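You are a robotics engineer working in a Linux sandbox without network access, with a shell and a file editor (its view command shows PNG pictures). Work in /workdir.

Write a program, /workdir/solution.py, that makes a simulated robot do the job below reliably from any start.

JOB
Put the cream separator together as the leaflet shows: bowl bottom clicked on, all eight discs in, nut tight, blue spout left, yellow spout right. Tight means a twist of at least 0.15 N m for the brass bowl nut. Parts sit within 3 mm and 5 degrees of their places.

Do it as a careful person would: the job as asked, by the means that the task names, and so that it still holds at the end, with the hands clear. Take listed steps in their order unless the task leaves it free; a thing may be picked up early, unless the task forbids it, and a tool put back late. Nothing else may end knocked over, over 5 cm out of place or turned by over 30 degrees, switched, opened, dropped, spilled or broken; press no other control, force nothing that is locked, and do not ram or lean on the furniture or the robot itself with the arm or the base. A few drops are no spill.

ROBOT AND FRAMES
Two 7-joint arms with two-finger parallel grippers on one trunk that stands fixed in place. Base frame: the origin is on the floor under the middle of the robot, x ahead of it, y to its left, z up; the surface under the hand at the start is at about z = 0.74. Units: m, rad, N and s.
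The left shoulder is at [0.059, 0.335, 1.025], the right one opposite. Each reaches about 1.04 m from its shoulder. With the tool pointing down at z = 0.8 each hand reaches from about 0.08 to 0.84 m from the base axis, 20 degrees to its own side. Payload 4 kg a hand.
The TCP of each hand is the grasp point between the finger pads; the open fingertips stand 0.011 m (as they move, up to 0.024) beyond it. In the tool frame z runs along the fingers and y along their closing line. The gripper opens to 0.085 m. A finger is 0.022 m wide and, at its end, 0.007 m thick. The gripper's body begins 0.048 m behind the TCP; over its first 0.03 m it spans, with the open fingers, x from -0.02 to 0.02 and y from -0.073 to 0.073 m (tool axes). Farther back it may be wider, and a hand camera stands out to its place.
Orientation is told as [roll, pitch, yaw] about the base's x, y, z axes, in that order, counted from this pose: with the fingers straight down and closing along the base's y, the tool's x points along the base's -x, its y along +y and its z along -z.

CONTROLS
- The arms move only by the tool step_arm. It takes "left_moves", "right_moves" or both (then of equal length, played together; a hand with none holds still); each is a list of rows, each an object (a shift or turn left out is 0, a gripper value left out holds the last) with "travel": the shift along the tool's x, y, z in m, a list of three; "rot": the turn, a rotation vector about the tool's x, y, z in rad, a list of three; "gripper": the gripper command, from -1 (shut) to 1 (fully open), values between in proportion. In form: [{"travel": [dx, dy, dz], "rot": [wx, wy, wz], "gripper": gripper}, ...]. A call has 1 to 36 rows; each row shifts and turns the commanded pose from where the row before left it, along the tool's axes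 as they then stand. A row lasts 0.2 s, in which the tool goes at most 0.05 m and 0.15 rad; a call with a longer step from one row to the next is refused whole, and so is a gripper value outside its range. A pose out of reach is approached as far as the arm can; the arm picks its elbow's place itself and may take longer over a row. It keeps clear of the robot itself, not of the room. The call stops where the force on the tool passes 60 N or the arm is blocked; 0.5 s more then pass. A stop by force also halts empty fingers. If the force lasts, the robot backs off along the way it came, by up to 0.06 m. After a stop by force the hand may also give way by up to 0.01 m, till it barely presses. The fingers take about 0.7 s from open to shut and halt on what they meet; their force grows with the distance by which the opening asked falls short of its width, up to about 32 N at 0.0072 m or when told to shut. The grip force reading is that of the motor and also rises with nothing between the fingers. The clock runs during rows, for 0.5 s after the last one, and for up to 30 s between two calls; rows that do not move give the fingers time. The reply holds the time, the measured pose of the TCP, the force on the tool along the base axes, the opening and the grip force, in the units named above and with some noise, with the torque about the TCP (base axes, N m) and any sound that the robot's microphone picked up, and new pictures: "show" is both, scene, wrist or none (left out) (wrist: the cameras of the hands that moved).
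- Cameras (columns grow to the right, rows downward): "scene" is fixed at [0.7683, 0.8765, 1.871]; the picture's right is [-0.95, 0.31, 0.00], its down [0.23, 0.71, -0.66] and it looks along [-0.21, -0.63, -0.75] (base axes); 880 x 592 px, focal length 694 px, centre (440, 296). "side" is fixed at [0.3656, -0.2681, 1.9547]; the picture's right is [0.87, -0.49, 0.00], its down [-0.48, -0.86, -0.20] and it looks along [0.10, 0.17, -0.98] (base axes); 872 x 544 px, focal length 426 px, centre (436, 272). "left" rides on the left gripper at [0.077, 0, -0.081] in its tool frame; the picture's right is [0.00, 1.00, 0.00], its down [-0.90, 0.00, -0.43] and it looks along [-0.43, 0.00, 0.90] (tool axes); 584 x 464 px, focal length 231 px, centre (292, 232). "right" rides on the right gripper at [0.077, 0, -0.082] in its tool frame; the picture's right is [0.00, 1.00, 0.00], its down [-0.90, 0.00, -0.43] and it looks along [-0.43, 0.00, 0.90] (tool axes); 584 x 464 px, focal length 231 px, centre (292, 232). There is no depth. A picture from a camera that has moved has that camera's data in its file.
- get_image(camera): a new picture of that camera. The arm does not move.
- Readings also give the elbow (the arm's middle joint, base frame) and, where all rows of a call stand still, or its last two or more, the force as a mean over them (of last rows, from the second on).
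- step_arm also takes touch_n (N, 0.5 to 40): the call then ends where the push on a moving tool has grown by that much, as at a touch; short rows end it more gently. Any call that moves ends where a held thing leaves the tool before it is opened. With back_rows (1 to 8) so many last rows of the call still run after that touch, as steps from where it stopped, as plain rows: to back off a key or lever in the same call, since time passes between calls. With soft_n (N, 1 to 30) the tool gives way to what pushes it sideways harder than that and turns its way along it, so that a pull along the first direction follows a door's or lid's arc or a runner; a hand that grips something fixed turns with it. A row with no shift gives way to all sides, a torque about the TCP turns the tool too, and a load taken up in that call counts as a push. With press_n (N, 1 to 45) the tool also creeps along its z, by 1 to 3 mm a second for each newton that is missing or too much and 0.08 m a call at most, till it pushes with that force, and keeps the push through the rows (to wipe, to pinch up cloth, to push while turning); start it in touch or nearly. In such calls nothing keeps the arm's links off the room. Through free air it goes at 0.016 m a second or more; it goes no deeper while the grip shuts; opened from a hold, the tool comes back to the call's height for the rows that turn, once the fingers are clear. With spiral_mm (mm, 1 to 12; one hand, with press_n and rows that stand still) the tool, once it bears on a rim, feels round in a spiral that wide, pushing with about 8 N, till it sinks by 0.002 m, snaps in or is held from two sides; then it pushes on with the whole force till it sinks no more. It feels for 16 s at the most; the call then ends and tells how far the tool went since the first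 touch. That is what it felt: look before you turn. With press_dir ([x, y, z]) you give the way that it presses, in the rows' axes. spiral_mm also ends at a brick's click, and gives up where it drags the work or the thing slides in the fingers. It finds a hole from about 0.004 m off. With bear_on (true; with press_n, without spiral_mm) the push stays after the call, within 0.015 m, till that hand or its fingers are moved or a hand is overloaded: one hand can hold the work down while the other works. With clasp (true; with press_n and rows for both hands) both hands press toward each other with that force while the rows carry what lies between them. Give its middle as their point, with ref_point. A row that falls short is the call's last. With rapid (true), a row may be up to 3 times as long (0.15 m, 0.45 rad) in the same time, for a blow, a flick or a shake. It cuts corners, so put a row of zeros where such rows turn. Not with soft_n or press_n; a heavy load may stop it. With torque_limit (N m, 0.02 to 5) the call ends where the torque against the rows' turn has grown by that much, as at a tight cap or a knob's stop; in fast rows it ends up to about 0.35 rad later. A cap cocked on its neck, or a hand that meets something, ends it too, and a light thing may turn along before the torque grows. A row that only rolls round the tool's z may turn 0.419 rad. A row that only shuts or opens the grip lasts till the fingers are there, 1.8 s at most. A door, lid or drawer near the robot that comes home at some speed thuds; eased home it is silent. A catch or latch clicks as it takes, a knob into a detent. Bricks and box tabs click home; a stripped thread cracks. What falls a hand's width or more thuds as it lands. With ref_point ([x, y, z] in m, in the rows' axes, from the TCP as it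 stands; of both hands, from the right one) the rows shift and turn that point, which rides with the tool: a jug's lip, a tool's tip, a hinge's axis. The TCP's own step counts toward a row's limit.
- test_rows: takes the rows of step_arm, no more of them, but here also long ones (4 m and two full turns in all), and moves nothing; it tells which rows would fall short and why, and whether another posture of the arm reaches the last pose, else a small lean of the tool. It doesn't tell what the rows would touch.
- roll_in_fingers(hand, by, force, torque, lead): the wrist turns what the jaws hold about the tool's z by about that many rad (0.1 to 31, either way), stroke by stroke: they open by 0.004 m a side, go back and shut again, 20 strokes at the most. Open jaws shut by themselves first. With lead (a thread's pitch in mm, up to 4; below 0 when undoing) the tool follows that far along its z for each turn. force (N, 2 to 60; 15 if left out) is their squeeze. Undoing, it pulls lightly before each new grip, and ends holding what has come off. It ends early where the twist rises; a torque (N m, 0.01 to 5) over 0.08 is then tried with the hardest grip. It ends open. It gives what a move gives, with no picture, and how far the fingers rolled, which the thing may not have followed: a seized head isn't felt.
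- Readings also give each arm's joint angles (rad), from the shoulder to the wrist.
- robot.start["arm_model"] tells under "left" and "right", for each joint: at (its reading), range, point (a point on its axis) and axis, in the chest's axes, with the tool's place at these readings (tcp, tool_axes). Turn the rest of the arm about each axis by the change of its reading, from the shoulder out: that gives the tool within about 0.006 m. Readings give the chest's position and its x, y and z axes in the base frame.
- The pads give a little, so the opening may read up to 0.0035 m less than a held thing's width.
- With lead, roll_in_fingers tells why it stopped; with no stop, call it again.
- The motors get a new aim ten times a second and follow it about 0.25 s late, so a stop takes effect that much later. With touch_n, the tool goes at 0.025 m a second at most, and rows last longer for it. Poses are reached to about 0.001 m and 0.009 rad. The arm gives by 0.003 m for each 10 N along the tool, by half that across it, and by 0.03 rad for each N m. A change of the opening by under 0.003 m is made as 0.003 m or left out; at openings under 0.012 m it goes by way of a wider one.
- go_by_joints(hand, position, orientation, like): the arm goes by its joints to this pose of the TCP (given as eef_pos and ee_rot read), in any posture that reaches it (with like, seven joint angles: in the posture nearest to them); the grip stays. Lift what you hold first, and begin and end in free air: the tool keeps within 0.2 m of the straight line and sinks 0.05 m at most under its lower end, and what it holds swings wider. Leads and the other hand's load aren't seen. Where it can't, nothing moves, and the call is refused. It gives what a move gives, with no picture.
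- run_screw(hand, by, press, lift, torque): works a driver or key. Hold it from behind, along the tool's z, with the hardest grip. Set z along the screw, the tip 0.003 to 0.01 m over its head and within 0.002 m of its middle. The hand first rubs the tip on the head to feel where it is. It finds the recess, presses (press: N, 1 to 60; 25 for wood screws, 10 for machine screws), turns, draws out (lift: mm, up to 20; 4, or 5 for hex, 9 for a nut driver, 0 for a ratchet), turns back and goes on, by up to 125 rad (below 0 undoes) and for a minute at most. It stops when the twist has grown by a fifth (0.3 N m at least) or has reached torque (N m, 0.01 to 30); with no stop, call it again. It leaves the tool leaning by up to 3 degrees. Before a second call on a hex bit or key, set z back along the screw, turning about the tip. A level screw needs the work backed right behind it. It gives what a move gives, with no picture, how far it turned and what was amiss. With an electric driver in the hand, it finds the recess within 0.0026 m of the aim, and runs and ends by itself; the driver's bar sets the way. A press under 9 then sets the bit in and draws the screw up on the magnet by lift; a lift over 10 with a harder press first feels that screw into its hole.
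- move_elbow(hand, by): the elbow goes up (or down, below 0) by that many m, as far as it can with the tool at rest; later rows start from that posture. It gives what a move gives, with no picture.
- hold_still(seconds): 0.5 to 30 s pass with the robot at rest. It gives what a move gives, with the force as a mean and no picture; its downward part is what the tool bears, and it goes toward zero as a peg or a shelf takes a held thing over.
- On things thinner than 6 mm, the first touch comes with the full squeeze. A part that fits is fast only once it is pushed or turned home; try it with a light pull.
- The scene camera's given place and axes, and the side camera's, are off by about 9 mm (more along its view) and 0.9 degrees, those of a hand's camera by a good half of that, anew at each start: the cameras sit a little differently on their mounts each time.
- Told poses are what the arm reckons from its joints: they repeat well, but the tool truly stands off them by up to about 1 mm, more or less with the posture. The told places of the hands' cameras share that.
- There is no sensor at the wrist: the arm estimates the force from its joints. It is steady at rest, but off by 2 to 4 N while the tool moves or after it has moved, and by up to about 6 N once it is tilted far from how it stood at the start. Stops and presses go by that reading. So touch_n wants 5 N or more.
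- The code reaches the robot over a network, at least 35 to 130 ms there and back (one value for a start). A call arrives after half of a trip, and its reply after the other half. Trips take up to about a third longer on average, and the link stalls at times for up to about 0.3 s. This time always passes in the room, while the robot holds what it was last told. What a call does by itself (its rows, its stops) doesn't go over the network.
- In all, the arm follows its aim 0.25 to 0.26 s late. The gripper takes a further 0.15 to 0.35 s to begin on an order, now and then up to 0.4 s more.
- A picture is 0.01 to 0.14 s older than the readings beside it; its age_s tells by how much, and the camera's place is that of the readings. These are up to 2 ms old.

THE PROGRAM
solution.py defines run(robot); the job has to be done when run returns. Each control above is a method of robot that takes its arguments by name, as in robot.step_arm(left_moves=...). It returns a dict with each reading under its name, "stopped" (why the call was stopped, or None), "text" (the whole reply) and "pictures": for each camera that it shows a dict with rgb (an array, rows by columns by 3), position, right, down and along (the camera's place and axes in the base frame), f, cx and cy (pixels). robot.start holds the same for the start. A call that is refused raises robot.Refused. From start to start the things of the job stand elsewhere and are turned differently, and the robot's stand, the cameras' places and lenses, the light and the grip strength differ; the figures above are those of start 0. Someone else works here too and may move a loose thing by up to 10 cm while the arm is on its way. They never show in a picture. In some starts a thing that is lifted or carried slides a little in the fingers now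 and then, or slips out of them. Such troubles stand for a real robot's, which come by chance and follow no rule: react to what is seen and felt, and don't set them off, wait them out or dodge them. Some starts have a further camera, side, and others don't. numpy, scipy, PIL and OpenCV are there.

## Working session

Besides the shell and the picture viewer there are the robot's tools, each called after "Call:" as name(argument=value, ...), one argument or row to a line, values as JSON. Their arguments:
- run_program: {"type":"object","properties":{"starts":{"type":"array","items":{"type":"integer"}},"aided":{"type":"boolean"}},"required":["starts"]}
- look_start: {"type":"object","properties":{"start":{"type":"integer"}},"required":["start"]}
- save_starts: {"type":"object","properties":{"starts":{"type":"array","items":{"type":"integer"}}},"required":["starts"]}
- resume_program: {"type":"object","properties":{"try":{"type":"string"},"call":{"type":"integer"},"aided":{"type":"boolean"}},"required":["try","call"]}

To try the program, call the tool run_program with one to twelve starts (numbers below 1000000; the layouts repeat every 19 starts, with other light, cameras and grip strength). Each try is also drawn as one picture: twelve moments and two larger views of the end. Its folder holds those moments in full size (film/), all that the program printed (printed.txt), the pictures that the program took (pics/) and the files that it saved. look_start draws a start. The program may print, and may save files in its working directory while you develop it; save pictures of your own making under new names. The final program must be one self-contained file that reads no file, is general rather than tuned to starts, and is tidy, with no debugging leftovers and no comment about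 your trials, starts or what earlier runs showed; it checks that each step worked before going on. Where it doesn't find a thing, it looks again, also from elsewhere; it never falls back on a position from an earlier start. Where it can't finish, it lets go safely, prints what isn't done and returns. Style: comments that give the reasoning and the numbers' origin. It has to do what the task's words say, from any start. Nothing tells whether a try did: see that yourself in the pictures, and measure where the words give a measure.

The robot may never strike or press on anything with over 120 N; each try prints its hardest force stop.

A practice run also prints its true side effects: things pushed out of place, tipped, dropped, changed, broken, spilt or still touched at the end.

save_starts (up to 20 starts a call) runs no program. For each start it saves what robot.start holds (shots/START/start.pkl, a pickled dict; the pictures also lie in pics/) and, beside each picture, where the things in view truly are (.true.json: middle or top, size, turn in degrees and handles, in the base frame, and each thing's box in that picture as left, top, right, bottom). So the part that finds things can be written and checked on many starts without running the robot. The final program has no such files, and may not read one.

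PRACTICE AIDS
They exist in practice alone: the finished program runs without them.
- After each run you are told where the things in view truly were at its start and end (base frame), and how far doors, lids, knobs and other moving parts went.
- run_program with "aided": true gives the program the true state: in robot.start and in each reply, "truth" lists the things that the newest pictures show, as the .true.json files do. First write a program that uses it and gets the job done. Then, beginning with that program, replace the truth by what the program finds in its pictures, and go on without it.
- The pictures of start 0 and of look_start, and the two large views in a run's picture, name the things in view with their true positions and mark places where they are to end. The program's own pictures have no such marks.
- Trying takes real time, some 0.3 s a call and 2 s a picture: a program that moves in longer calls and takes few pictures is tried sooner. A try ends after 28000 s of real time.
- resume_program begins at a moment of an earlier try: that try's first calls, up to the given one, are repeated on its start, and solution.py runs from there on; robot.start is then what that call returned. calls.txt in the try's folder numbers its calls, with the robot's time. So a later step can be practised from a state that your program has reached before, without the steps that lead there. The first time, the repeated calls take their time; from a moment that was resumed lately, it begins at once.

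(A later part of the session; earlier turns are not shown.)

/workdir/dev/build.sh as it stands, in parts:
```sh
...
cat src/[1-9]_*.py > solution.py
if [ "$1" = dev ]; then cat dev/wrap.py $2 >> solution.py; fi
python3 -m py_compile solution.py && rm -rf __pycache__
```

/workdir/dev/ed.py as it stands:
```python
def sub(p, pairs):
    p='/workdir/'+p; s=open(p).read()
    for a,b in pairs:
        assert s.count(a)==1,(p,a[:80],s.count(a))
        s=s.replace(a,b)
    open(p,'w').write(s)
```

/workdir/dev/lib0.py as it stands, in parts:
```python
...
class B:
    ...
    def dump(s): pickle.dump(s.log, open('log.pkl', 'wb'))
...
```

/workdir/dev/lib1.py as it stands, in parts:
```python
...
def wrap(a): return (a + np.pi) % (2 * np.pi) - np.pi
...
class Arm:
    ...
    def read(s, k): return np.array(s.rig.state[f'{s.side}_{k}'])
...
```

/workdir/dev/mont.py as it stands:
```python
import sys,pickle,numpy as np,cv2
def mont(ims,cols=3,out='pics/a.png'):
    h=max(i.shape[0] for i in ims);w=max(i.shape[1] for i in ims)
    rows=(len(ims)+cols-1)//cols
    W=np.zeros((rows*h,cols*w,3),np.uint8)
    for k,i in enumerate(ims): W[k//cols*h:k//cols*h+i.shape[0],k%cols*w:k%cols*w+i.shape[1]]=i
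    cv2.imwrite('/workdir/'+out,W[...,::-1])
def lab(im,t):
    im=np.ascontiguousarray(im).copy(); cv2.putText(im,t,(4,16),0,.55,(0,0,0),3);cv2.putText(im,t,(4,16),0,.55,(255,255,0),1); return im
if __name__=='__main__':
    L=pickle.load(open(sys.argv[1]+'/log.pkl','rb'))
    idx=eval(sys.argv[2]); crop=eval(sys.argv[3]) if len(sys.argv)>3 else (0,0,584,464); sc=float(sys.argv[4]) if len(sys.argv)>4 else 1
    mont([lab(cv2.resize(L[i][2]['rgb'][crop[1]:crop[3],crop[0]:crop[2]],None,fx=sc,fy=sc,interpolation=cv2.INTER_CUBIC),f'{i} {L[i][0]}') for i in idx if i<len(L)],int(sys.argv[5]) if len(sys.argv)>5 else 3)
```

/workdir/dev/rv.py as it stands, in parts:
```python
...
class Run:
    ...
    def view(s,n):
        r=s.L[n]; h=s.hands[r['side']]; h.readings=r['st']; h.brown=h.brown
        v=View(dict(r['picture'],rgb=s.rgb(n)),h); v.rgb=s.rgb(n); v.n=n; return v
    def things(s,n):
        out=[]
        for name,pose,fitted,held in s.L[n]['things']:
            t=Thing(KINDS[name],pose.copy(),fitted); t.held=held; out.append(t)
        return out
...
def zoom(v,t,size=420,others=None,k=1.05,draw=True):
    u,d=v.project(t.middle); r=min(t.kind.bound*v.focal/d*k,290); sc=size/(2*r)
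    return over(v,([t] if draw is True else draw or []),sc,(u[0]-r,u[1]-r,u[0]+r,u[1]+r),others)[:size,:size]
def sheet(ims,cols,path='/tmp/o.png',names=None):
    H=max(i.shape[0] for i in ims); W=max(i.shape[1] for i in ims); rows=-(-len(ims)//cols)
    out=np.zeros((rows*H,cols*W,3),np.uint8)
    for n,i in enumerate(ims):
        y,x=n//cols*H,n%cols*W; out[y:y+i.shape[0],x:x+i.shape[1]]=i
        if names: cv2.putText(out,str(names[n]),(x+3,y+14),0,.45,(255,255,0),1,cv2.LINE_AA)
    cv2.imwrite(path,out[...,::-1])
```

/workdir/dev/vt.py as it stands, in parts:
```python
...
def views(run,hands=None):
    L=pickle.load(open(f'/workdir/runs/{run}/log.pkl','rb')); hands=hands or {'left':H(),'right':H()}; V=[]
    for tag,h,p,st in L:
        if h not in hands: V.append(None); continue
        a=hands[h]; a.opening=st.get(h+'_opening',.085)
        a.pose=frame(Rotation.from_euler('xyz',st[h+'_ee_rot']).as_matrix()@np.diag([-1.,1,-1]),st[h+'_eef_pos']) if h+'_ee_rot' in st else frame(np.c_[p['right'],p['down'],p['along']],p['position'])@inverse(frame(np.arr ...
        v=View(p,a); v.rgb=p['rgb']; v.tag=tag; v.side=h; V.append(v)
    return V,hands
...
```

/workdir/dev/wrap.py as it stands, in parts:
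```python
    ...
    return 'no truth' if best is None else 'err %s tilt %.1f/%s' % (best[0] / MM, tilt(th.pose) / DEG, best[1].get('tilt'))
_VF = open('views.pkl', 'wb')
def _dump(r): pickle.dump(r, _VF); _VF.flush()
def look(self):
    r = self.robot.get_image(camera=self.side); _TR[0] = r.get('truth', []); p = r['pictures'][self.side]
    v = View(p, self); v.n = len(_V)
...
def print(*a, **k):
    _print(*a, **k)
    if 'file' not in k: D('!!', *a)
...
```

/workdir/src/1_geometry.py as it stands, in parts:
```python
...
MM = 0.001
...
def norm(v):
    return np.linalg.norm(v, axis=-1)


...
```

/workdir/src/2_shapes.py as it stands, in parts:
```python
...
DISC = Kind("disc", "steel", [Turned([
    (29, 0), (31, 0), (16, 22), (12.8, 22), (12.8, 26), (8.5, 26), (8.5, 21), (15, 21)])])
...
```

```bash
cd /workdir; sed -n 1,300p src/7_*.py
```

```text
# ---------------------------------------------------------------------------------------------
# The job
# ---------------------------------------------------------------------------------------------

# Where the left hand first looks from (x, y, z, facing and lean in degrees); the right one
# mirrors it. All are higher than the leaflet, the highest thing. The last two face sideways,
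# which tells a shifted camera from shifted things.
SURVEY = [(0.40, 0.52, 1.05, 20, 10), (0.36, 0.28, 1.04, 0, 10), (0.55, 0.44, 1.05, 15, 25),
          (0.56, 0.18, 1.05, -15, 25), (0.50, -0.02, 1.05, -30, 20), (0.48, 0.0, 1.04, -130, 5),
          (0.48, 0.02, 1.04, 70, 5)]
NUT_TWIST = 0.4  # N m: well over the 0.15 asked for, and the fingers still hold it
THREAD = 1.5  # mm, the pitch of the nut
OFF_AXIS = 1.9 * MM  # the 3 mm that the job allows, less twice the error of seeing it
# To what radius and at what height (mm) a fingertip pushes a part that hangs on one side.
NUDGES = {RING: (34, 8.3), DISC: (25, 9), TOP_DISC: (25, 9)}


@dataclass
class Progress:
    """How far the present step has come."""

    aside: bool = False  # whether the part is only to be put out of the way for now
    placed: Thing = None  # let go in its seat, and not yet found good
    failures: int = 0  # with the present grip
    remedies: int = 0  # for a part that didn't sit well
    dead_ends: int = 0  # searches that didn't find the part, and plans that found no way
    bias: tuple = (0, 0, 0)  # of the aim, after the part has hung on a rim


class Job:
    def __init__(self, robot):
        self.robot, readings = robot, dict(robot.start)
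        self.hands = [Hand(robot, readings, side) for side in ("left", "right")]
        self.scene = None
        self.missing = []  # things that aren't where they were believed to be
        self.sought = False  # whether all of these have been looked for
        self.to_do, self.now = list(STEPS), Progress()
        self.tight = False  # the nut
        self.doubts = []  # parts that are in, but don't seem to sit well

    # ----- Getting about -----

    def park(self, hand):
        if hand.twisted:  # on the way there the tool turns with the arm, which spares the last joint
            turned = lean_and_facing(hand.pose)[1] + hand.bearing(hand.home) - hand.bearing(hand.pose)
            self.travel(hand, posture(place(hand.home), turned))
            hand.unfold()
        elif norm(place(hand.pose) - place(hand.home)) > 20 * MM:
            self.travel(hand, hand.home)

    def make_way(self, hand):
        """Send the other hand home, and unfold this one if it has to be and can."""
        self.park(*without(self.hands, hand))
        if hand.twisted and hand.load is None:
            self.park(hand)

    def can_follow(self, hand, goals):
        self.make_way(hand)  # the robot counts the other arm as in the way
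        return hand.can_follow(goals)

    def go(self, hand, goal):
        """Take the hand to a pose by a way that is clear."""
        self.make_way(hand)
        self.travel(hand, goal)

    def travel(self, hand, goal):
        way = self.scene.route(hand, hand.pose, goal, hand.opening, hand.load, hand.grip)
        try:
            if way is None:
                raise Trouble(f"no clear way for the {hand.side} hand")
            hand.glide(*way, step=0.03 if hand.load else 0.045)
        except Trouble as trouble:
            if "left the tool" not in str(trouble):
                self.scene.refused.append((hand, goal))
            raise

    def look_at(self, hand, thing, like, distance=0.14):
        """A view of the thing from a pose like the given one; None if the arm gets to none."""
        self.make_way(hand)
        for tool in islice(self.scene.viewpoints(hand, thing, like, distance + 1.2 * thing.kind.bound), 6):
            way = self.scene.route(hand, hand.pose, tool, hand.opening)
            if way and hand.can_follow(way):
                self.travel(hand, tool)
                return hand.look()
        return None

    def look_round(self, hand, thing, like):
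        """Views of the thing, more of them each time: the first like that pose, then from the sides."""
        views, sides = [], posture(thing.middle + 0.1 * UP, lean_and_facing(like)[1] + np.array([80, -80]) * DEG)
        for pose in (like, *sides[np.argsort(hand.strain(sides))]):
            view = self.look_at(hand, thing, pose)
            if view:
                views.append(view)
                yield views
        if not views:
            self.scene.refused.append((hand, like))
            raise Trouble(f"the {hand.side} hand can't get a view of the {thing.kind.name}")

    # ----- Finding things -----

    def survey(self):
        """Take pictures of the whole table."""
        for hand in self.hands:
            hand.unfold()
        views = []
        for hand in self.hands:
            for x, y, z, facing, lean in SURVEY:
                hand.glide(posture((x, hand.sign * y, z), hand.sign * facing * DEG, lean * DEG))
                views.append(hand.look())
            hand.glide(raised(hand.pose, 0.04), hand.home)
        return views

    def take_stock(self, views):
        """Find the table, the things on it, and how the hand cameras truly sit."""
        table = Colours(views).table()
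        for hand in self.hands:
            own = [view for view in views if view.hand is hand]
            own.sort(key=lambda view: -view.paints[view.free, PAINTS["green"]].sum(dtype=float))
            base = next((found for view in own for found in find([BASE], [view], [], table)), None)
            if base is None:
                raise Trouble(f"the {hand.side} camera doesn't show the base")
            adjust([base], own, [0.02, 0.02, 0, 0, 0, 0], reaches=(28, 10, 4, 2), hand=hand)
            for view in own:
                view.mask_fingers()
        table = Colours(views).table()
        wanted = [BASE, LEAFLET, STAND, REST] + [step.kind for step in STEPS]
        things = find(wanted, views, [], table)
        for hand in self.hands:
            marks = [replace(thing) for thing in things if not thing.lies and thing.kind not in (RING, LEAFLET)]
            adjust(marks, [view for view in views if view.hand is hand], [3 * MM, 3 * MM, 0, 0, 0, 0],
                   marks, (4, 2, 1.5, 1.5), hand=hand)
        things += find(wanted, views, things, table)  # the truer mounts may bring out more
        if BASE in wanted:
            raise Trouble("the base isn't to be seen")
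        self.scene = Scene(table, things)
        for thing in things:
            thing.fitted = thing.kind is BASE
            settle(thing, best_views(thing, views, 8), things)
        self.missing = [Thing(kind, self.scene.seat(STEPS[0], 0)) for kind in wanted if kind in GRIPS]

    def search(self):
        """Look for what is missing: first where it was, then all over the table."""
        middle, views, self.sought = self.scene.table.mean(0), [], True
        spots = [np.r_[middle + (corner - middle) * share, TABLE]
                 for corner in self.scene.table for share in (0.25, 0.6)]
        last = place(self.missing[-1].pose) * (1, 1, 0) + TABLE * UP
        for number, spot in enumerate([last, last] + sorted(spots, key=lambda spot: norm(spot - last))):
            hand = min(self.hands, key=lambda hand: norm(spot - hand.shoulder))
            aside = (-1) ** number * (70 - 45 * self.now.dead_ends) * DEG  # each search sees it anew
            facing = np.arctan2(*(spot - hand.shoulder)[1::-1]) + aside
            view = self.look_at(hand, Thing(NUT, frame(origin=spot)), posture(spot, facing, 15 * DEG), 0.3)
            views += [view] if view else []
            if view and len(views) > 1:
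                wanted = [thing.kind for thing in self.missing]
                for thing in find(wanted, views, self.scene.things, self.scene.table, fallen=True):
                    settle(thing, best_views(thing, views), self.scene.things)
                    self.scene.things.append(thing)
                    self.missing.remove(next(other for other in self.missing if other.kind is thing.kind))
            if not self.missing:
                return

    def lose(self, thing):
        self.scene.things.remove(thing)
        self.missing.append(thing)
        self.sought = False

    def gone(self, thing, view):
        """Whether the view shows that the thing is no longer where it was."""
        others = self.scene.but(thing)
        points = view.lines(thing, others)[0]
        if len(points) < 3 * FEW or fits(thing, [view], others, slides(thing, 4 * MM, MM)).max() > 0.3:
            return False
        # The black plug may show no edges, as in front of the dark base.
        return thing.kind is not PLUG or view.read(view.paints, view.project(points)[0])[:, PAINTS["table"]].mean() > 128

    def inspect(self, hand, thing, like):
        """Look at the thing from near by and correct its pose; its neighbours must be in place too."""
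        views, others, believed = [], self.scene.but(thing), thing.pose
        for views in self.look_round(hand, thing, like):
            thing.pose = believed
            if not thing.propped:
                match(thing, views, others, slides(thing, 9 * MM, 1.5 * MM), soft=True)
            fit = settle(thing, views, others)
            # One view doesn't tell the height and the tilt.
            if fit > SURE and (len(views) > 1 or fit > PLAIN and not thing.propped and thing.kind is not RING):
                break
        if fit < SURE:
            self.lose(thing)
        for other in others:
            if other.kind in GRIPS and not other.fitted and norm(other.middle - thing.middle) < 0.2 \
                    and views[0].read(views[0].free, views[0].project(other.skin)[0]).all() \
                    and self.gone(other, views[0]):
                self.lose(other)
        if self.missing and not self.sought:
            raise Trouble("not where it was: " + ", ".join(thing.kind.name for thing in self.missing))

    def seen_in_fingers(self, hand, view):
        """Correct the grip by the picture: a part may slide along the pads and turn between them."""
        seen = replace(hand.load, pose=view.tool @ inverse(hand.grip.pose))
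        pads = view.tool @ shift(z=finger_reach(hand.opening) - 5 * MM)
        slips = [spread(12 * MM, 3 * MM), [0], np.arange(-9, 31, 3) * MM,
                 spread(6 * DEG, 3 * DEG), spread(24 * DEG, 3 * DEG), [0]]
        freedom, believed = [MM, MM, 0.8 * MM, 2 * DEG, 3 * DEG, DEG], seen.skin
        fit = refit(seen, [view], self.scene.but(hand.load), pads, slips, freedom)
        # The fingers hide much of a small part; a faint fit will do where it bears out the belief.
        if fit < (0.27 if norm(seen.skin - believed).max() < 2.5 * MM else SURE):
            return False
        hand.load.pose, hand.grip = seen.pose, replace(hand.grip, pose=inverse(seen.pose) @ view.tool)
        return True

    def find_separator(self, views, kinds):
        """Correct the separator's place as this arm, standing so, sees its parts of these kinds."""
        parts = [thing for thing in self.scene.fitted() if thing.kind in kinds]
        whole, others = as_one(parts), without(self.scene.things, *parts)
        # A flat or partial view tells less than is known.
        views = [view for view in views if unit(view.eye - whole.middle)[2] > 0.7
                 and view.read(view.free, view.project(whole.skin)[0]).mean() > 0.3]
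        seen = replace(whole)
        adjust([seen], views, [1.5 * MM, 1.5 * MM, 0, 0, 0, 0], others, (4, 2, 1.5, 1.5))
        if match(seen, views, others) > 0.3:
            change = seen.pose @ inverse(whole.pose)
            for thing in self.scene.fitted():
                thing.pose = change @ thing.pose

    # ----- Picking and placing -----

    def choose(self, thing, step, holder=None, to_seat=True):
        """The best leg whose way is clear and within the arm's reach; none if there is none."""
        for margin in MARGINS:
            self.scene.margin = margin
            for leg in Planner(self.scene, thing, step).options(self.hands, holder, to_seat and not self.now.aside):
                hand, grip = leg.hand, replace(leg.grip, pose=inverse(thing.pose) @ leg.start)
                lifted = raised(leg.start, self.scene.lift(thing))
                way = self.scene.route(hand, lifted, raised(leg.end, leg.hover), grip.width, thing, grip)
                lead = [] if holder else [raised(leg.start, 3 * LIFT), leg.start, lifted]
                if way and self.can_follow(hand, lead + way + [leg.end]):
                    return leg
        self.scene.margin = MARGINS[0]
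        return None

    def take(self, step):
        """Pick up a part for the step and give the hand that has it; none if it has to be planned anew."""
        for thing in sorted(self.scene.loose(step.kind), key=self.scene.off_axis):
            leg = self.choose(thing, step)
            if leg:
                break
        else:
            self.lose(thing)  # it may lie otherwise than believed
            self.now.dead_ends += 1
            raise Trouble(f"no way is found to pick up the {step.kind.name}")
        hand, grip, planned = leg.hand, leg.grip, thing.pose
        self.inspect(hand, thing, leg.start)
        if norm(thing.skin - moved(planned, thing.kind.skin)).max() > 4 * MM:
            return None
        tool = thing.pose @ inverse(planned) @ leg.start
        hand.set_jaws(grip.gap)
        self.go(hand, raised(tool, LIFT))
        hand.hit(raised(tool, LIFT))
        if self.gone(thing, hand.look()):
            self.lose(thing)
            raise Trouble(f"the {thing.kind.name} has been moved")
        if hand.glide(raised(tool, 4 * MM), step=0.01, touch_n=15):
            raise Trouble(f"the fingers met something on the way to the {thing.kind.name}")
        if thing.kind is DISC and grip.width < 30 * MM:
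            # Its neck is only 5 mm high, and fingers that have less than all of it ride over it.
            # So they close in first, and then bear lightly on the shoulder as they shut.
            hand.hit(raised(tool, 3 * MM))
            hand.set_jaws(grip.width + 3.5 * MM)
            hand.glide(raised(tool, -1.3 * MM), step=2 * MM)
        else:
            hand.hit(tool)
        hand.set_jaws(0)
        if not hand.shut_on(grip):
            opening = hand.opening
            hand.set_jaws(grip.gap)
            raise Trouble(f"the fingers shut to {opening / MM:.0f} mm, which isn't the {thing.kind.name}")
        hand.load, hand.grip, hand.taken_at = thing, replace(grip, pose=inverse(thing.pose) @ tool), tool
        thing.propped = False
        hand.glide(raised(tool, self.scene.lift(thing)), step=0.012)
        if not self.seen_in_fingers(hand, hand.look()):
            self.put_back(hand)
            self.lose(thing)
            raise Trouble(f"the {thing.kind.name} isn't seen in the fingers")
        return hand

    def let_go(self, hand, opening):
        hand.load = hand.grip = None
        hand.set_jaws(opening)

    def put_back(self, hand):
        """Put whatever the fingers hold where they took it."""
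        over = raised(hand.taken_at, self.scene.lift(Thing(hand.load.kind, hand.taken_at @ inverse(hand.grip.pose))))
        if norm(place(over) - place(hand.pose)) > 20 * MM:
            self.go(hand, over)
        self.lower(hand, hand.taken_at)
        self.let_go(hand, hand.grip.gap)
        hand.glide(raised(hand.pose, LIFT), step=0.012)

    def lower(self, hand, tool):
        """Go down to the tool pose; tell whether something was met first."""
```

```bash
cd /workdir; sed -n 300,600p src/7_*.py
```

```text
        """Go down to the tool pose; tell whether something was met first."""
        # 2 mm a row keeps the push under 10 N more, though a stop comes a quarter second late.
        for goal, row in ((raised(tool, 10 * MM), 4 * MM), (tool, 2 * MM)):
            if hand.pose[2, 3] > goal[2, 3] and hand.glide(goal, step=row, touch_n=7):
                return True
        return False

    def set_down(self, hand, leg):
        """Put the load on the table where the leg ends."""
        load, goal = hand.load, leg.end @ inverse(hand.grip.pose)
        self.go(hand, raised(leg.end, LIFT))
        self.seen_in_fingers(hand, hand.look())
        tool = goal @ hand.grip.pose
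        hand.hit(raised(tool, LIFT / 2))
        self.lower(hand, raised(tool, -2 * MM))
        hand.glide(raised(hand.pose, 1.5 * MM))  # fingers that press would drag it as they open
        load.pose = leg.rest
        self.let_go(hand, hand.grip.gap)
        back = raised(hand.pose @ shift(z=-1.5 * LIFT), 5 * MM)  # from under a part that falls upright
        hand.glide(back, raised(back, LIFT), step=0.008)

    def aim(self, hand, step, axes, height):
        """See the load and its host in one picture, and bring the load so high over its seat.
        Give the tool's pose for the end of the way down."""
        view = hand.look()
        if not self.seen_in_fingers(hand, view):
            raise Trouble(f"the {step.kind.name} isn't seen in the fingers")
        self.find_separator([view], [BASE, *GRIPS] if step.host in (None, BASE) else [step.host])
        tool = frame(axes, place(self.scene.seat(step, step.stop)) + self.now.bias) @ hand.grip.pose
        if norm(rotation_vector(inverse(view.tool) @ tool)) > 6 * DEG:
            raise Trouble(f"the {step.kind.name} has turned in the fingers")
        hand.hit(raised(tool, height))
        return tool

    def sink(self, hand, step, tool):
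        """Lower the load to the tool pose. Where it bears on a rim, feel round till it goes in."""
        high = np.inf
        for _ in range(6):
            before, touched = high, self.lower(hand, raised(tool, -step.press * MM))
            high = hand.pose[2, 3] - tool[2, 3]
            if touched and before - 2 * MM < high > 3.5 * MM:  # a first touch may be the reading's noise
                hand.step([{}] * 2, press_n=8, spiral_mm=4, press_dir=(-hand.pose[2, :3]).tolist())
                if hand.pose[2, 3] - tool[2, 3] > high - 1.5 * MM:
                    break
                high = hand.pose[2, 3] - tool[2, 3]
                tool = raised(frame(tool[:3, :3], place(hand.pose)), -high)
            if high < 3.5 * MM:
                return
        raise Trouble(f"the {step.kind.name} stays {high / MM:.0f} mm too high")

    def insert(self, hand, leg, step):
        """Carry the load over its seat, lower it in, and see that it is there."""
        load, goal = hand.load, leg.end @ inverse(hand.grip.pose)
        # From a little to the side, the load doesn't hide its seat from the camera.
        hover = raised(leg.end, leg.hover)
        away = unit((place(goal) - place(hover @ hand.camera)) * (1, 1, 0))
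        for share in (1, 0.5, 0):
            aside = shift(*away * share * (load.kind.radius + 15 * MM)) @ hover
            if hand.strain(aside) < 2 and self.scene.room(aside, hand.opening, load, hand.grip) > 5 * MM:
                break
        self.go(hand, aside)
        tool = self.aim(hand, step, goal[:3, :3], leg.hover)
        if step.kind is RING:  # it has 1 mm of play in the bowl, so it is aimed again from close by
            self.lower(hand, raised(tool, 8 * MM))
            tool = self.aim(hand, step, goal[:3, :3], 8 * MM)
        self.sink(hand, step, tool)
        seen, strict = self.seen_in_fingers(hand, hand.look()), self.now.failures < 2
        if (strict and not seen) or norm(place(load.pose) - place(self.scene.seat(step, step.stop))) > 5 * MM:
            raise Trouble(f"the {step.kind.name} isn't seen to have reached its seat")
        if strict and step.kind in (YELLOW, CHAMBER, TANK) and tilt(load.pose) > 2 * DEG:
            # Such a part tilts in the fingers when it hangs, without a force to be felt.
            self.now.bias = self.now.bias + MM * unit(axis(load.pose) * (1, 1, 0))
            raise Trouble(f"the {step.kind.name} hangs on the rim")

    # ----- Making fast -----

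    def handiest(self, tools, thing):
        """Of the tool poses for shut fingers at the thing: the hand and the pose that suit best."""
        def cost(choice):
            room = self.scene.room(raised(choice[1], np.array([0, 0.02])), 0, thing)
            return self.scene.strain(choice[0], raised(choice[1], 0.02)) + 9 * ramp(room, 3 * MM, 0)

        return min(product(self.hands, tools), key=cost)

    @property
    def clicked(self):
        return any("snap" in hand.heard for hand in self.hands)

    def click(self, bottom):
        """Press the bowl bottom's tube with shut fingertips till its catch is heard to take."""
        end = moved(bottom.pose, UP[None] * BOTTOM.height)[0] + finger_reach(0) * UP
        hand, tool = self.handiest(posture(end, np.arange(12) * 30 * DEG), bottom)
        hand.set_jaws(0)
        self.go(hand, raised(tool, 0.02))
        hand.hit(raised(tool, 0.01))
        hand.glide(raised(tool, -4 * MM), step=2 * MM, touch_n=7)
        for force in (20, 30, 38, 45):
            if not self.clicked:
                hand.step([{}] * 6, press_n=force)
        hand.glide(raised(hand.pose, LIFT), step=0.012)
        if not self.clicked:
            raise Trouble("the bowl bottom didn't click")

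    def nudge(self, thing, seen):
        """Push the high side of a part inward with a fingertip, till it drops off what it hangs on:
        the ring off the bowl's rim, a disc off the ring."""
        outward, (radius, height) = unit(-axis(seen.pose) * (1, 1, 0)), NUDGES[thing.kind]
        tip = place(thing.pose) + ((radius + 7) * outward + height * UP) * MM  # a fingertip is 7 mm thick
        facings, leans = lattice(np.arctan2(*outward[1::-1]) + np.array([-90, 90]) * DEG, [30 * DEG, 45 * DEG]).T
        hand, tool = self.handiest(posture(tip, facings, leans) @ shift(11 * MM, 0, -finger_reach(0)), thing)
        outside = shift(*14 * MM * outward) @ tool
        hand.set_jaws(0)
        self.go(hand, raised(outside, 0.02))
        hand.hit(outside)
        hand.glide(tool, step=2 * MM, touch_n=7)
        hand.glide(outside, raised(outside, LIFT), step=0.012)

    def tighten(self, hand, nut):
        """Run the nut down its thread till the wrist feels the twist. One that has got tight too
        high up sits cocked, and is first turned back."""
        turns, self.tight = [-1] * self.tight + [2] * 6, False
        for count in turns:
            if hand.load is None:
                # The fingertips may sink by two turns' lead in a call, and must stay clear of the hood.
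                tips = place(nut.pose) + (2 + 2 * THREAD) * MM * UP
                tool = posture(tips + finger_reach(29.4 * MM) * UP, lean_and_facing(hand.pose)[1])
                if norm(place(tool) - place(hand.pose)) > 10 * MM:
                    hand, tool = self.handiest(tool @ spin(np.arange(12) * 30 * DEG), nut)
                    hand.set_jaws(43 * MM)
                    self.go(hand, raised(tool, LIFT))
                hand.hit(tool)
            hand.load = hand.grip = None
            stop = hand.call("roll_in_fingers", hand=hand.side, by=2 * np.pi * count, force=15,
                             torque=NUT_TWIST if count > 0 else 2 * NUT_TWIST, lead=np.sign(count) * THREAD)
            if stop and count > 0:
                break
        hand.glide(raised(hand.pose, LIFT), step=0.012)
        if "torque asked for" not in stop:
            raise Trouble(f"the nut didn't get tight: {stop}")
        self.tight = True

    # ----- The steps -----

    def nearest(self, thing):
        return min(self.hands, key=lambda hand: norm(place(hand.pose) - thing.middle))

    def check(self, thing):
        """Look at a part in its seat. Give it as it is seen, if it is, and whether it sits well."""
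        hand, others = self.nearest(thing), self.scene.but(thing)
        offsets = [spread(2 * MM, 2 * MM)] * 2 + [np.arange(-2, 11, 2) * MM] + [spread(12 * DEG, 3 * DEG)] * 2 + [[0]]
        freedom = [1.5 * MM, 1.5 * MM, 2 * MM, 4 * DEG, 4 * DEG, 5 * DEG * thing.aimed]
        for views in self.look_round(hand, thing, hand.pose):
            if thing.kind in (BLUE, YELLOW):  # the bowl shows through its hole, and marks the axis
                self.find_separator(views, [BOTTOM, HOOD, NUT])
            seen = replace(thing)
            refit(seen, views, others, thing.pose, offsets, freedom)
            fit, turned = fit_of(seen, views, others), heading(inverse(thing.pose) @ seen.pose)
            # The seats centre the parts, so one that is amiss hangs on a rim, 5 mm high or more on
            # one side. A spout may be turned by half of what the job allows.
            good = fit > SURE and (seen.skin - thing.skin)[:, 2].max() < 3.5 * MM \
                and abs(turned) * thing.aimed < 2.5 * DEG
            self.report(thing, seen, fit, views)
            if good and len(views) > 1:  # one view hides a tilt toward the camera
                break
        return seen if fit > SURE else None, good

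    def release(self, thing, step):
        thing.pose, thing.fitted, self.now.placed = self.scene.seat(step, step.seat), True, thing

    def bring(self, step):
        """Go on with bringing the step's part to its seat; tell whether it has been set down instead."""
        hand = next((hand for hand in self.hands if hand.load), None)
        if hand is None:
            if self.missing and not (self.sought and self.scene.loose(step.kind)):
                self.search()
                self.now.dead_ends += not self.scene.loose(step.kind)
                return False
            hand, self.now.failures = self.take(step), 0
            if hand is None:
                return False
        thing = hand.load
        leg = self.choose(thing, step, hand, to_seat=self.now.failures < 4)
        if leg is None:
            self.put_back(hand)
            self.now.dead_ends += 1
            raise Trouble(f"no way is found to carry the {step.kind.name} on")
        if leg.rest is not None:
            self.set_down(hand, leg)
            return True
        self.insert(hand, leg, step)
        self.release(thing, step)
        if step.kind is NUT:
            self.tighten(hand, thing)
        else:
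            self.let_go(hand, hand.grip.slack)
            hand.glide(raised(hand.pose, 8 * MM), raised(hand.pose, LIFT), step=0.012)
        return False

    def finish(self, step):
        """Check the part that was let go, and mend what is amiss; tell whether the step is done."""
        thing = self.now.placed
        thing.pose = self.scene.seat(step, step.seat)
        seen, good = self.check(thing)
        fast = {BOTTOM: self.clicked, NUT: self.tight}.get(step.kind)
        if seen is None and not fast:
            self.now.placed = None
            self.lose(thing)
            raise Trouble(f"the {step.kind.name} isn't seen in its seat")
        if step.kind is NUT and not (fast and (good or self.now.remedies)):
            self.now.remedies += fast
            self.tighten(self.nearest(thing), thing)
            return False
        if good and step.host:
            thing.pose = shift(*seen.middle[:2], thing.pose[2, 3]) @ spin(heading(seen.pose))
            if self.scene.off_axis(thing) > OFF_AXIS and self.now.remedies < 2 and step.kind is not PLUG:
                good, self.now.bias = False, self.now.bias - 0.6 * self.scene.offset(thing)
        if not good and not fast and self.now.remedies < 4:
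            self.now.remedies += 1
            if step.kind in NUDGES:
                self.nudge(thing, seen)
            else:  # it is taken up again
                thing.pose, thing.fitted, thing.propped, self.now.placed = seen.pose, False, True, None
            return False
        if step.kind is BOTTOM and not fast:
            self.click(seen)
        if not good:
            self.doubts.append(step.kind.name)
        return True

    def recover(self, step):
        """After trouble: see what the fingers still hold, and take them straight up into free air."""
        self.now.failures += 1
        for hand in self.hands:
            load = hand.load
            if load is not None:
                hand.call("hold_still", seconds=1.0)
                if not hand.shut_on(hand.grip) and hand.opening < hand.grip.width:
                    hand.load = hand.grip = None
                    if self.scene.off_axis(load) < 6 * MM:  # it may have fallen into its seat
                        self.release(load, step)
                    else:
                        self.lose(load)
                    hand.set_jaws(30 * MM)
            if hand.load is not None:
                hand.glide(raised(hand.pose, self.scene.lift(load)), step=0.012)
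            elif self.scene.room(hand.pose, hand.opening) < 8 * MM or hand.pose[2, 3] < TABLE + 0.06:
                hand.glide(raised(hand.pose, LIFT), step=0.012)

    def do(self, step, aside=False):
        """Carry the step through, or only put its part aside; tell whether that worked."""
        troubled, self.now = False, Progress(aside)
        for _ in range(30):
            if self.now.dead_ends > 3:
                break
            try:
                if troubled:
                    self.recover(step)
                troubled = False
                if self.finish(step) if self.now.placed else self.bring(step) and aside:
                    return True
            except Trouble as trouble:
                print(f"{step.kind.name}: {trouble}")
                troubled = True
        return False

    def assemble(self):
        self.take_stock(self.survey())
        while self.to_do:
            step = self.to_do[0]
            for later in hemmed_in(self.scene, self.to_do, self.hands) if step.kind is BLUE else ():
                self.do(later, aside=True)
            if not self.do(step):
                raise Trouble(f"the {step.kind.name} couldn't be put in")
            self.to_do.pop(0)

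    def leave(self):
        """Put down whatever is still held, and take the hands away."""
        for hand in sorted(self.hands, key=lambda hand: hand.load is None) if self.scene else ():
            try:
                if hand.load is not None:
                    self.put_back(hand)
                self.park(hand)
            except Trouble as trouble:
                print(f"The {hand.side} hand stays where it is: {trouble}")


def run(robot):
    job = Job(robot)
    try:
        job.assemble()
        print("The separator is put together.", *(f"The {name} may not sit well." for name in job.doubts))
    except Trouble as trouble:
        print(f"Gave up: {trouble}. Not done: " + ", ".join(step.kind.name for step in job.to_do))
    job.leave()
```

```bash
cd /workdir; cat dev/rv.py dev/ed.py dev/an.sh dev/state.py dev/low.py dev/yaw.py; cat /tmp/ring.py; cat /tmp/x_body.py; ls runs | tail -30; du -sh runs; df -h /workdir; nproc; free -g
```

```text
"""views of real-solution runs"""
import sys,pickle,glob,time,numpy as np
sys.path.insert(0,'/workdir/dev')
from mont import mont,lab
for f in sorted(glob.glob('/workdir/src/[1-7]_*.py')): exec(compile(open(f).read(),f,'exec'))
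np.set_printoptions(precision=1,suppress=True,linewidth=200)
KINDS={k.name:k for k in list(globals().values()) if isinstance(k,Kind)}
class Run:
    def __init__(s,run):
        s.dir=glob.glob(f'/workdir/runs/{run}')[0]; s.L=[]; f=open(s.dir+'/views.pkl','rb')
        while f.peek(1):
            r=pickle.load(f); s.L+=r if isinstance(r,list) else [r]
        s.hands={}
        for side in ('left','right'):
            h=s.hands[side]=Hand(None,{side+'_ee_rot':[0,0,0],side+'_eef_pos':[0,0,0]},side); last=[r for r in s.L if r['side']==side]
            if last: h.mount=last[-1]['mount']; h.camera=last[-1]['camera']
    def rgb(s,n): return cv2.imdecode(s.L[n]['picture']['rgb'],1)
    def view(s,n):
        r=s.L[n]; h=s.hands[r['side']]; h.readings=r['st']; h.brown=h.brown
        v=View(dict(r['picture'],rgb=s.rgb(n)),h); v.rgb=s.rgb(n); v.n=n; return v
    def things(s,n):
        out=[]
        for name,pose,fitted,held in s.L[n]['things']:
            t=Thing(KINDS[name],pose.copy(),fitted); t.held=held; out.append(t)
        return out
def over(v,things,sc=2,crop=None,others=None,mask=False,gap=4):
    im=v.rgb.copy()
    if mask: im[~v.free]=(im[~v.free]*.6+[0,80,0]).astype(np.uint8)
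    im=cv2.resize(im,None,fx=sc,fy=sc,interpolation=cv2.INTER_CUBIC)
    for t in things:
        P,n=v.lines(t,[o for o in (others or things) if o is not t],gap)
        for x,y in ((v.project(P)[0]+.5)*sc-.5).round().astype(int): im[max(y-(sc>2),0):y+1,max(x-(sc>2),0):x+1]=(255,0,255)
    if crop is not None: im=im[int(max(crop[1],0)*sc):int(crop[3]*sc),int(max(crop[0],0)*sc):int(crop[2]*sc)]
    return im
def zoom(v,t,size=420,others=None,k=1.05,draw=True):
    u,d=v.project(t.middle); r=min(t.kind.bound*v.focal/d*k,290); sc=size/(2*r)
    return over(v,([t] if draw is True else draw or []),sc,(u[0]-r,u[1]-r,u[0]+r,u[1]+r),others)[:size,:size]
def sheet(ims,cols,path='/tmp/o.png',names=None):
    H=max(i.shape[0] for i in ims); W=max(i.shape[1] for i in ims); rows=-(-len(ims)//cols)
    out=np.zeros((rows*H,cols*W,3),np.uint8)
    for n,i in enumerate(ims):
        y,x=n//cols*H,n%cols*W; out[y:y+i.shape[0],x:x+i.shape[1]]=i
        if names: cv2.putText(out,str(names[n]),(x+3,y+14),0,.45,(255,255,0),1,cv2.LINE_AA)
    cv2.imwrite(path,out[...,::-1])
def sub(p, pairs):
    p='/workdir/'+p; s=open(p).read()
    for a,b in pairs:
        assert s.count(a)==1,(p,a[:80],s.count(a))
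        s=s.replace(a,b)
    open(p,'w').write(s)
#!/bin/sh
# anomalies of runs: an.sh 020 [width]
for d in /workdir/runs/$1*; do echo "== $(basename $d) $(grep '^\[' $d/dev.txt | tail -1 | cut -d' ' -f1)"
awk '/^\[[0-9|]*\] [A-Z]/{cur=$2 $3} /!!|NUDGE|UNSEEN|CANNOT|SPIRAL|STOP|FOUND|heard|Error|hook error|stopped:/ && !/heard: snap|torque asked/{ $1=$1; print cur ": " $0}' $d/dev.txt | uniq -f2 | cut -c1-${2:-190} | head -${3:-14}; done
"""state.py run view -> dev/x_state.py (the job's belief at that view) and the call number of that picture"""
exec(open('/workdir/dev/pl.py').read())
import base64
run,n=sys.argv[1],int(sys.argv[2]); R=Run(run); r=R.L[n]
blob=dict(things=r['things'],mounts={s:(h.mount,h.camera) for s,h in R.hands.items()},side=r['side'])
calls=[l.split()[0] for l in open(R.dir+'/calls.txt') if 'get_image' in l]
open('/workdir/dev/x_state.py','w').write('''
import base64
_B = pickle.loads(base64.b64decode(%r))
_KINDS = {k.name: k for k in list(globals().values()) if isinstance(k, Kind)}
def restore(job):
    T = [Thing(_KINDS[n], p, f) for n, p, f, h in _B['things']]
    b = next(t for t in T if t.kind is BASE); T.sort(key=lambda t: (t is not b, not t.fitted, t.pose[2, 3])); x, y = place(b.pose)[:2]
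    job.scene = Scene(np.float32([(x - .24, y - .635), (x + .435, y - .635), (x + .435, y + .635), (x - .24, y + .635)]), T)
    for h in job.hands: h.mount, h.camera = _B['mounts'][h.side]; h.heard = 'snap'
    job.to_do = STEPS[sum(t.fitted for t in T) - 1:]; job.tight = True
    return next(h for h in job.hands if h.side == _B['side'])
''' % base64.b64encode(pickle.dumps(blob)).decode())
print('call',calls[n],r['by'],r['side'],[t[0] for t in r['things'] if t[2]][-2:],'held',[t[0] for t in r['things'] if t[3]])
"""true height and tilt of ring, first disc and top disc over time"""
exec(open('/workdir/dev/rv.py').read())
for g in sys.argv[1:]:
  for d in sorted(glob.glob('/workdir/runs/'+g)):
    try: R=Run(d.split('/')[-1]); b=next(place(t[1])[:2] for r in R.L for t in r['things'] if t[0]=='base')
    except Exception: continue
    out=''
    for key,lo,hi in (('ring',.8,.83),('separator disc',.825,.8345),('top disc',.875,.89),('hood',.86,.872)):
        s=[];last=None
        for n,r in enumerate(R.L):
            for t in r['truth']:
                if key in t['name'] and 'centre' in t and lo<t['centre'][2]<hi and norm(b-t['centre'][:2])<.006 and r['by'].startswith('look_at'):
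                    v=(round(t['centre'][2]*1000)-800,t.get('tilt'))
                    if v!=last: s.append('%s/%s@%d'%(*v,sum(x[2] for x in r['things'])-1))
                    last=v
        out+=' | %s %s'%(key[:4],' '.join(s))
    print(d.split('/')[-1][4:],out)
"""true yaw and tilt of the spouts over time: yaw.py run..."""
exec(open('/workdir/dev/rv.py').read())
for g in sys.argv[1:]:
  for d in sorted(glob.glob('/workdir/runs/'+g)):
    try: R=Run(d.split('/')[-1])
    except Exception: continue
    for key,kind in (('blue',BLUE),('yellow',YELLOW)):
        s=[];last=None
        for n,r in enumerate(R.L):
            if not any(x[0]==kind.name and (x[2] or x[3]) for x in r['things']): continue
            for t in r['truth']:
                if key in t['name'] and 'centre' in t and t['centre'][2]>.84 and not r['by'].startswith('take'):
                    v=(round(t['yaw']),t.get('tilt'))
                    if v!=last:
                        held=[x[0] for x in r['things'] if x[3]]; fit=[x[0] for x in r['things'] if x[2]]
                        s.append('%s/%s@%d:%s%s'%(*v,n,r['by'][:5],('H-'+held[0][-4:]) if held else ''))
                    last=v
        if s: print(d.split('/')[-1][4:],key,' '.join(s))
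exec(open('/workdir/dev/pl.py').read())
np.set_printoptions(precision=2)
def ringoff(V,T):
    bot=next(t for t in T if t.kind is BOTTOM); ring=next(t for t in T if t.kind is RING)
    rim=Thing(Kind('rim','steel',[Turned([(38,8),(40,8),(40,14),(38,14)])]),bot.pose.copy()); r=replace(ring)
    r.pose=frame(origin=place(bot.pose)+8*MM*UP)
    adjust([rim],V,[1.5*MM,1.5*MM,0,0,0,0],[t for t in T if t is not bot],(4,2,1.5,1.5))
    b=replace(bot); adjust([b],V,[1.5*MM,1.5*MM,0,0,0,0],[t for t in T if t is not bot],(4,2,1.5,1.5))
    adjust([r],V,[1.5*MM,1.5*MM,0,0,0,0],[t for t in T if t is not ring],(3,3,2))
    return (place(r.pose)-place(rim.pose))[:2]/MM,(place(r.pose)-place(b.pose))[:2]/MM
for d in sorted(glob.glob('/workdir/runs/02[45]*')):
    try: R=Run(d.split('/')[-1])
    except Exception: continue
    nf=lambda n:sum(x[2] for x in R.L[n]['things'])-1
    aims=[n for n,r in enumerate(R.L) if r['by'].startswith('aim') and nf(n)==2]
    if not aims: continue
    n=aims[-1]; chk=[m for m in range(n) if R.L[m]['by'].startswith('look_at') and nf(m)==2 and norm(R.view(m).eye[:2]-place(R.things(m)[[t[0] for t in R.L[m]['things']].index('base')].pose)[:2])<.04]
    out=[ringoff([R.view(m)],R.things(m)) for m in chk[-1:]+[n]]
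    # outcome from 4th disc
    ms=[m for m in range(len(R.L)) if R.L[m]['by'].startswith('look_at') and nf(m)==4][:2]
    T=R.things(ms[0]); top=max((t for t in T if t.fitted and t.kind is DISC),key=lambda t:t.pose[2,3]); seen=replace(top)
    offsets = [spread(2 * MM, 2 * MM)] * 2 + [np.arange(-2, 11, 2) * MM] + [spread(12 * DEG, 3 * DEG)] * 2 + [[0]]
    refit(seen,[R.view(m) for m in ms],without(T,top),top.pose,offsets,[1.5*MM,1.5*MM,2*MM,4*DEG,4*DEG,0])
    ang=lambda v:'%.2f@%4d'%(norm(v[:2]),np.arctan2(v[1],v[0])/DEG)
    print(d[-7:],' | '.join(ang(a)+' '+ang(b) for a,b in out),' tilt %.1f'%(tilt(seen.pose)/DEG),'low side %d'%(np.arctan2(*axis(seen.pose)[1::-1])/DEG) if tilt(seen.pose)>1.5*DEG else '')

def run(robot):
    job = Job(robot); hand = restore(job); disc = next(t for t in job.scene.fitted() if t.kind is DISC)
    def truth():
        t = min((t for t in _TR[0] if 'separator disc' in t['name']), key=lambda t: norm(t['centre'] - disc.middle))
        return t['tilt'], t['centre'][2]
    def tools_for(outward, height):
        point = place(disc.pose) + height * MM * UP
        facings, leans = lattice(np.arctan2(*outward[1::-1]) + np.array([-90, 90]) * DEG, [35 * DEG, 45 * DEG]).T
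        return facings, leans
    def hold(outward):
        a = np.arctan2(*outward[1::-1])
        facings, leans = lattice(a + np.array([0, 180]) * DEG, [32 * DEG, 40 * DEG]).T
        h, tool = job.handiest(posture(place(disc.pose) + 22.5 * MM * UP, facings, leans) @ shift(10 * MM, 0, -finger_reach(25.6 * MM)), disc)
        h.set_jaws(.04); job.go(h, raised(tool, .02)); h.hit(raised(tool, .01)); h.hit(tool); h.set_jaws(0)
        D('   hold', h.side, desc(tool), 'op %.1f' % (h.opening / MM), h.reading('wrist_force'))
        return h, tool
    def spoil(outward):
        h, tool = hold(outward)
        h.hit(raised(tool, 9 * MM)); h.hit(shift(*1.0 * MM * outward) @ raised(tool, 9 * MM)); h.set_jaws(.034); h.glide(raised(h.pose, LIFT))
    def nudge2(seen, r0, z0, r1, z1):
        outward = unit(-axis(seen.pose) * (1, 1, 0))
        facings, leans = lattice(np.arctan2(*outward[1::-1]) + np.array([-90, 90]) * DEG, [30 * DEG, 45 * DEG]).T
        tip = place(disc.pose) + ((r1 + 7) * outward + z1 * UP) * MM
        h, tool = job.handiest(posture(tip, facings, leans) @ shift(11 * MM, 0, -finger_reach(0)), disc)
        outside = shift(*((r0 - r1) * outward + (z0 - z1) * UP) * MM) @ tool
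        h.set_jaws(0); job.go(h, raised(outside, 0.02)); h.hit(outside)
        met = h.glide(tool, step=2 * MM, touch_n=7); D('   nudge', h.side, 'met' * met, (place(h.pose) - place(tool)) / MM, h.reading('wrist_force'))
        h.glide(outside, raised(outside, LIFT), step=0.012)
    def regrip(seen):
        outward = unit(-axis(seen.pose) * (1, 1, 0))
        h, tool = hold(outward)
        about = frame(origin=place(disc.pose) + 24 * MM * UP)
        level = about @ turn(unit(swing(axis(seen.pose), UP)) * 5 * DEG) @ inverse(about)
        h.hit(raised(tool, 4 * MM)); tool = shift(*-0.7 * MM * outward) @ level @ tool; h.hit(raised(tool, 4 * MM))
        h.glide(raised(tool, -1.5 * MM), step=2 * MM); D('   down', h.reading('wrist_force')); h.set_jaws(.034); h.glide(raised(h.pose, LIFT))
    outward, k = None, 0
    for n in range(34):
        try:
            seen, good = job.check(disc); t = truth(); now = unit(-axis(seen.pose) * (1, 1, 0))
            D('TRUTH', t, 'seen %.1f high side %d' % (tilt(seen.pose) / DEG, np.arctan2(*now[1::-1]) / DEG))
            if t[0] >= 3:
                outward = now if outward is None else outward
                D('  remedy', 'ABC'[k % 3])
                [lambda: nudge2(seen, 39, 9, 25, 9), lambda: nudge2(seen, 36, 6.5, 24.5, 11), lambda: regrip(seen)][k % 3](); k += 1
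            else: spoil(outward)
        except Trouble as e:
            D('trouble', e); job.recover(STEPS[2])
022_start43
022_start44
022_start45
022_start46
023_start39
023_start47
024_start48
024_start49
024_start50
024_start51
024_start52
024_start53
024_start54
024_start55
024_start56
024_start57
024_start58
024_start59
025_start64
025_start66
025_start67
025_start69
025_start70
025_start71
025_start72
025_start74
025_start76
025_start78
026_start74
027_start66
795M	runs
Filesystem      Size  Used Avail Use% Mounted on
/dev/vda        252G  2.5G   79G   3% /
2
               total        used        free      shared  buff/cache   available
Mem:               3           0           3           0           0           3
Swap:              0           0           0
```

```bash
cd /workdir; python3 - <<'E'
exec(open('dev/ed.py').read())
sub('dev/wrap.py',[("""_VF = open('views.pkl', 'wb')
def _dump(r): pickle.dump(r, _VF); _VF.flush()
""","""def _dump(r):
    with open('views%02d.pkl' % ((len(_V) - 1) // 50), 'ab') as f: pickle.dump(r, f)
""")])
sub('dev/rv.py',[("""s.L=[]; f=open(s.dir+'/views.pkl','rb')
        while f.peek(1):
            r=pickle.load(f); s.L+=r if isinstance(r,list) else [r]
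""","""s.L=[]
        for name in sorted(glob.glob(s.dir+'/views*.pkl')):
            f=open(name,'rb')
            while f.peek(1):
                r=pickle.load(f); s.L+=r if isinstance(r,list) else [r]
        assert s.L
""")])
E
grep -E "TRUTH|remedy|hold" runs/027_start66/dev.txt | cut -c1-110 | head -70; du -sh runs/025_start66/* | tail
```

```text
[255|268] TRUTH (5, 0.831) seen 4.3 high side 54
[255|268]   remedy A
[290|316] TRUTH (5, 0.831) seen 1.5 high side -166
[290|316]   remedy B
[312|355] TRUTH (5, 0.831) seen 0.6 high side 67
[312|355]   remedy C
[327|372]    hold right (0.586,-0.084,0.865 f67 l31) op 25.5 [ 1.6 -0.9  0.9]
[345|415] TRUTH (4, 0.831) seen 3.2 high side -84
[345|415]   remedy A
[362|440] TRUTH (4, 0.831) seen 4.7 high side -77
[362|440]   remedy B
[378|466] TRUTH (4, 0.831) seen 0.7 high side 46
[378|466]   remedy C
[387|477]    hold right (0.585,-0.083,0.865 f46 l31) op 26.1 [ 1.  -1.2  0.9]
[402|506] TRUTH (0, 0.83) seen 0.3 high side 135
[413|521]    hold right (0.585,-0.083,0.865 f54 l31) op 25.5 [-0.2 -1.2  0.6]
[425|539] TRUTH (0, 0.83) seen 0.0 high side -120
[435|547]    hold right (0.585,-0.083,0.865 f54 l31) op 24.3 [ 0.  -1.5  0.2]
[446|563] TRUTH (0, 0.83) seen 0.3 high side 27
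[456|575]    hold right (0.585,-0.083,0.865 f54 l31) op 24.0 [-0.7 -0.6  0.7]
[467|590] TRUTH (0, 0.83) seen 0.5 high side 74
[481|604]    hold right (0.585,-0.083,0.865 f54 l31) op 24.0 [-0.3 -1.1 -1. ]
[491|618] TRUTH (0, 0.83) seen 0.2 high side 54
[503|632]    hold right (0.585,-0.083,0.865 f54 l31) op 24.0 [ 0.8 -0.5  0.6]
[516|650] TRUTH (4, 0.831) seen 1.5 high side -52
[516|650]   remedy A
[534|684] TRUTH (4, 0.831) seen 2.8 high side -46
[534|684]   remedy B
[558|721] TRUTH (4, 0.831) seen 3.6 high side -58
[558|721]   remedy C
[575|742]    hold left (0.586,-0.076,0.865 f-58 l31) op 26.1 [1.9 1.5 2.3]
[603|776] TRUTH (4, 0.831) seen 2.2 high side 90
[603|776]   remedy A
[626|799] TRUTH (0, 0.83) seen 0.7 high side 18
[636|808]    hold right (0.585,-0.083,0.865 f54 l31) op 24.0 [ 0.1 -1.4 -0.4]
[647|826] TRUTH (4, 0.831) seen 3.6 high side 62
[647|826]   remedy B
[667|854] TRUTH (4, 0.831) seen 1.6 high side -152
[667|854]   remedy C
[683|873]    hold right (0.584,-0.082,0.865 f27 l31) op 25.5 [ 0.3 -1.  -0.1]
[698|900] TRUTH (6, 0.831) seen 2.2 high side -74
[698|900]   remedy A
[717|932] TRUTH (6, 0.831) seen 1.8 high side -72
[717|932]   remedy B
[734|959] TRUTH (6, 0.831) seen 1.6 high side -71
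[734|959]   remedy C
[749|980]    hold left (0.586,-0.076,0.865 f-71 l31) op 24.3 [ 4.  -2.   1.8]
[763|1005] TRUTH (5, 0.831) seen 1.0 high side -100
[763|1005]   remedy A
[788|1043] TRUTH (5, 0.831) seen 4.7 high side 72
[788|1043]   remedy B
[804|1073] TRUTH (5, 0.831) seen 0.8 high side -158
[804|1073]   remedy C
[818|1094]    hold right (0.584,-0.081,0.865 f21 l31) op 24.3 [-0.6 -0.5  0.5]
[832|1124] TRUTH (5, 0.831) seen 5.0 high side 15
[832|1124]   remedy A
[853|1148] TRUTH (0, 0.83) seen 0.6 high side -96
[868|1164]    hold right (0.585,-0.083,0.865 f54 l31) op 24.3 [ 0.1 -0.5 -0.2]
[882|1186] TRUTH (0, 0.83) seen 0.7 high side 32
[895|1207]    hold right (0.585,-0.083,0.865 f54 l31) op 24.0 [-0.5 -1.5 -0.2]
[908|1229] TRUTH (0, 0.83) seen 0.6 high side 12
[919|1244]    hold right (0.585,-0.083,0.865 f54 l31) op 24.0 [ 0.3 -1.4 -0.2]
[931|1264] TRUTH (4, 0.831) seen 4.1 high side 39
[931|1264]   remedy B
[953|1294] TRUTH (0, 0.83) seen 0.5 high side -108
[980|1327]    hold right (0.585,-0.083,0.865 f54 l31) op 24.0 [-1.1  0.  -0.4]
[994|1354] TRUTH (6, 0.831) seen 2.0 high side 154
[994|1354]   remedy C
[1007|1368]    hold left (0.584,-0.078,0.865 f-25 l32) op 24.0 [ 1.4 -0.7  2.5]
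[1021|1394] TRUTH (4, 0.831) seen 0.6 high side 2
16K	runs/025_start66/calls.txt
20K	runs/025_start66/dev.txt
1.7M	runs/025_start66/film.png
4.0K	runs/025_start66/printed.txt
104K	runs/025_start66/solution.py
```

```bash
cd /workdir; cat > /tmp/a.py <<'E'
exec(open('/workdir/dev/rv.py').read())
R=Run('027_start66'); print(len(R.L))
ims=[];names=[]
for n in list(range(0,len(R.L),5))[:16]:
    T=R.things(n); d=next(t for t in T if t.fitted and t.kind is DISC); v=R.view(n)
    t=min((t for t in R.L[n]['truth'] if 'separator disc' in t['name']), key=lambda t: norm(t['centre'] - d.middle))
    ims.append(zoom(v,d,300,draw=None,k=1.35)); names.append('%d tilt %s d%.0f'%(n,t['tilt'],norm(v.eye-d.middle)/MM))
sheet(ims,4,names=names)
E
python3 /tmp/a.py
```

```text
70
```

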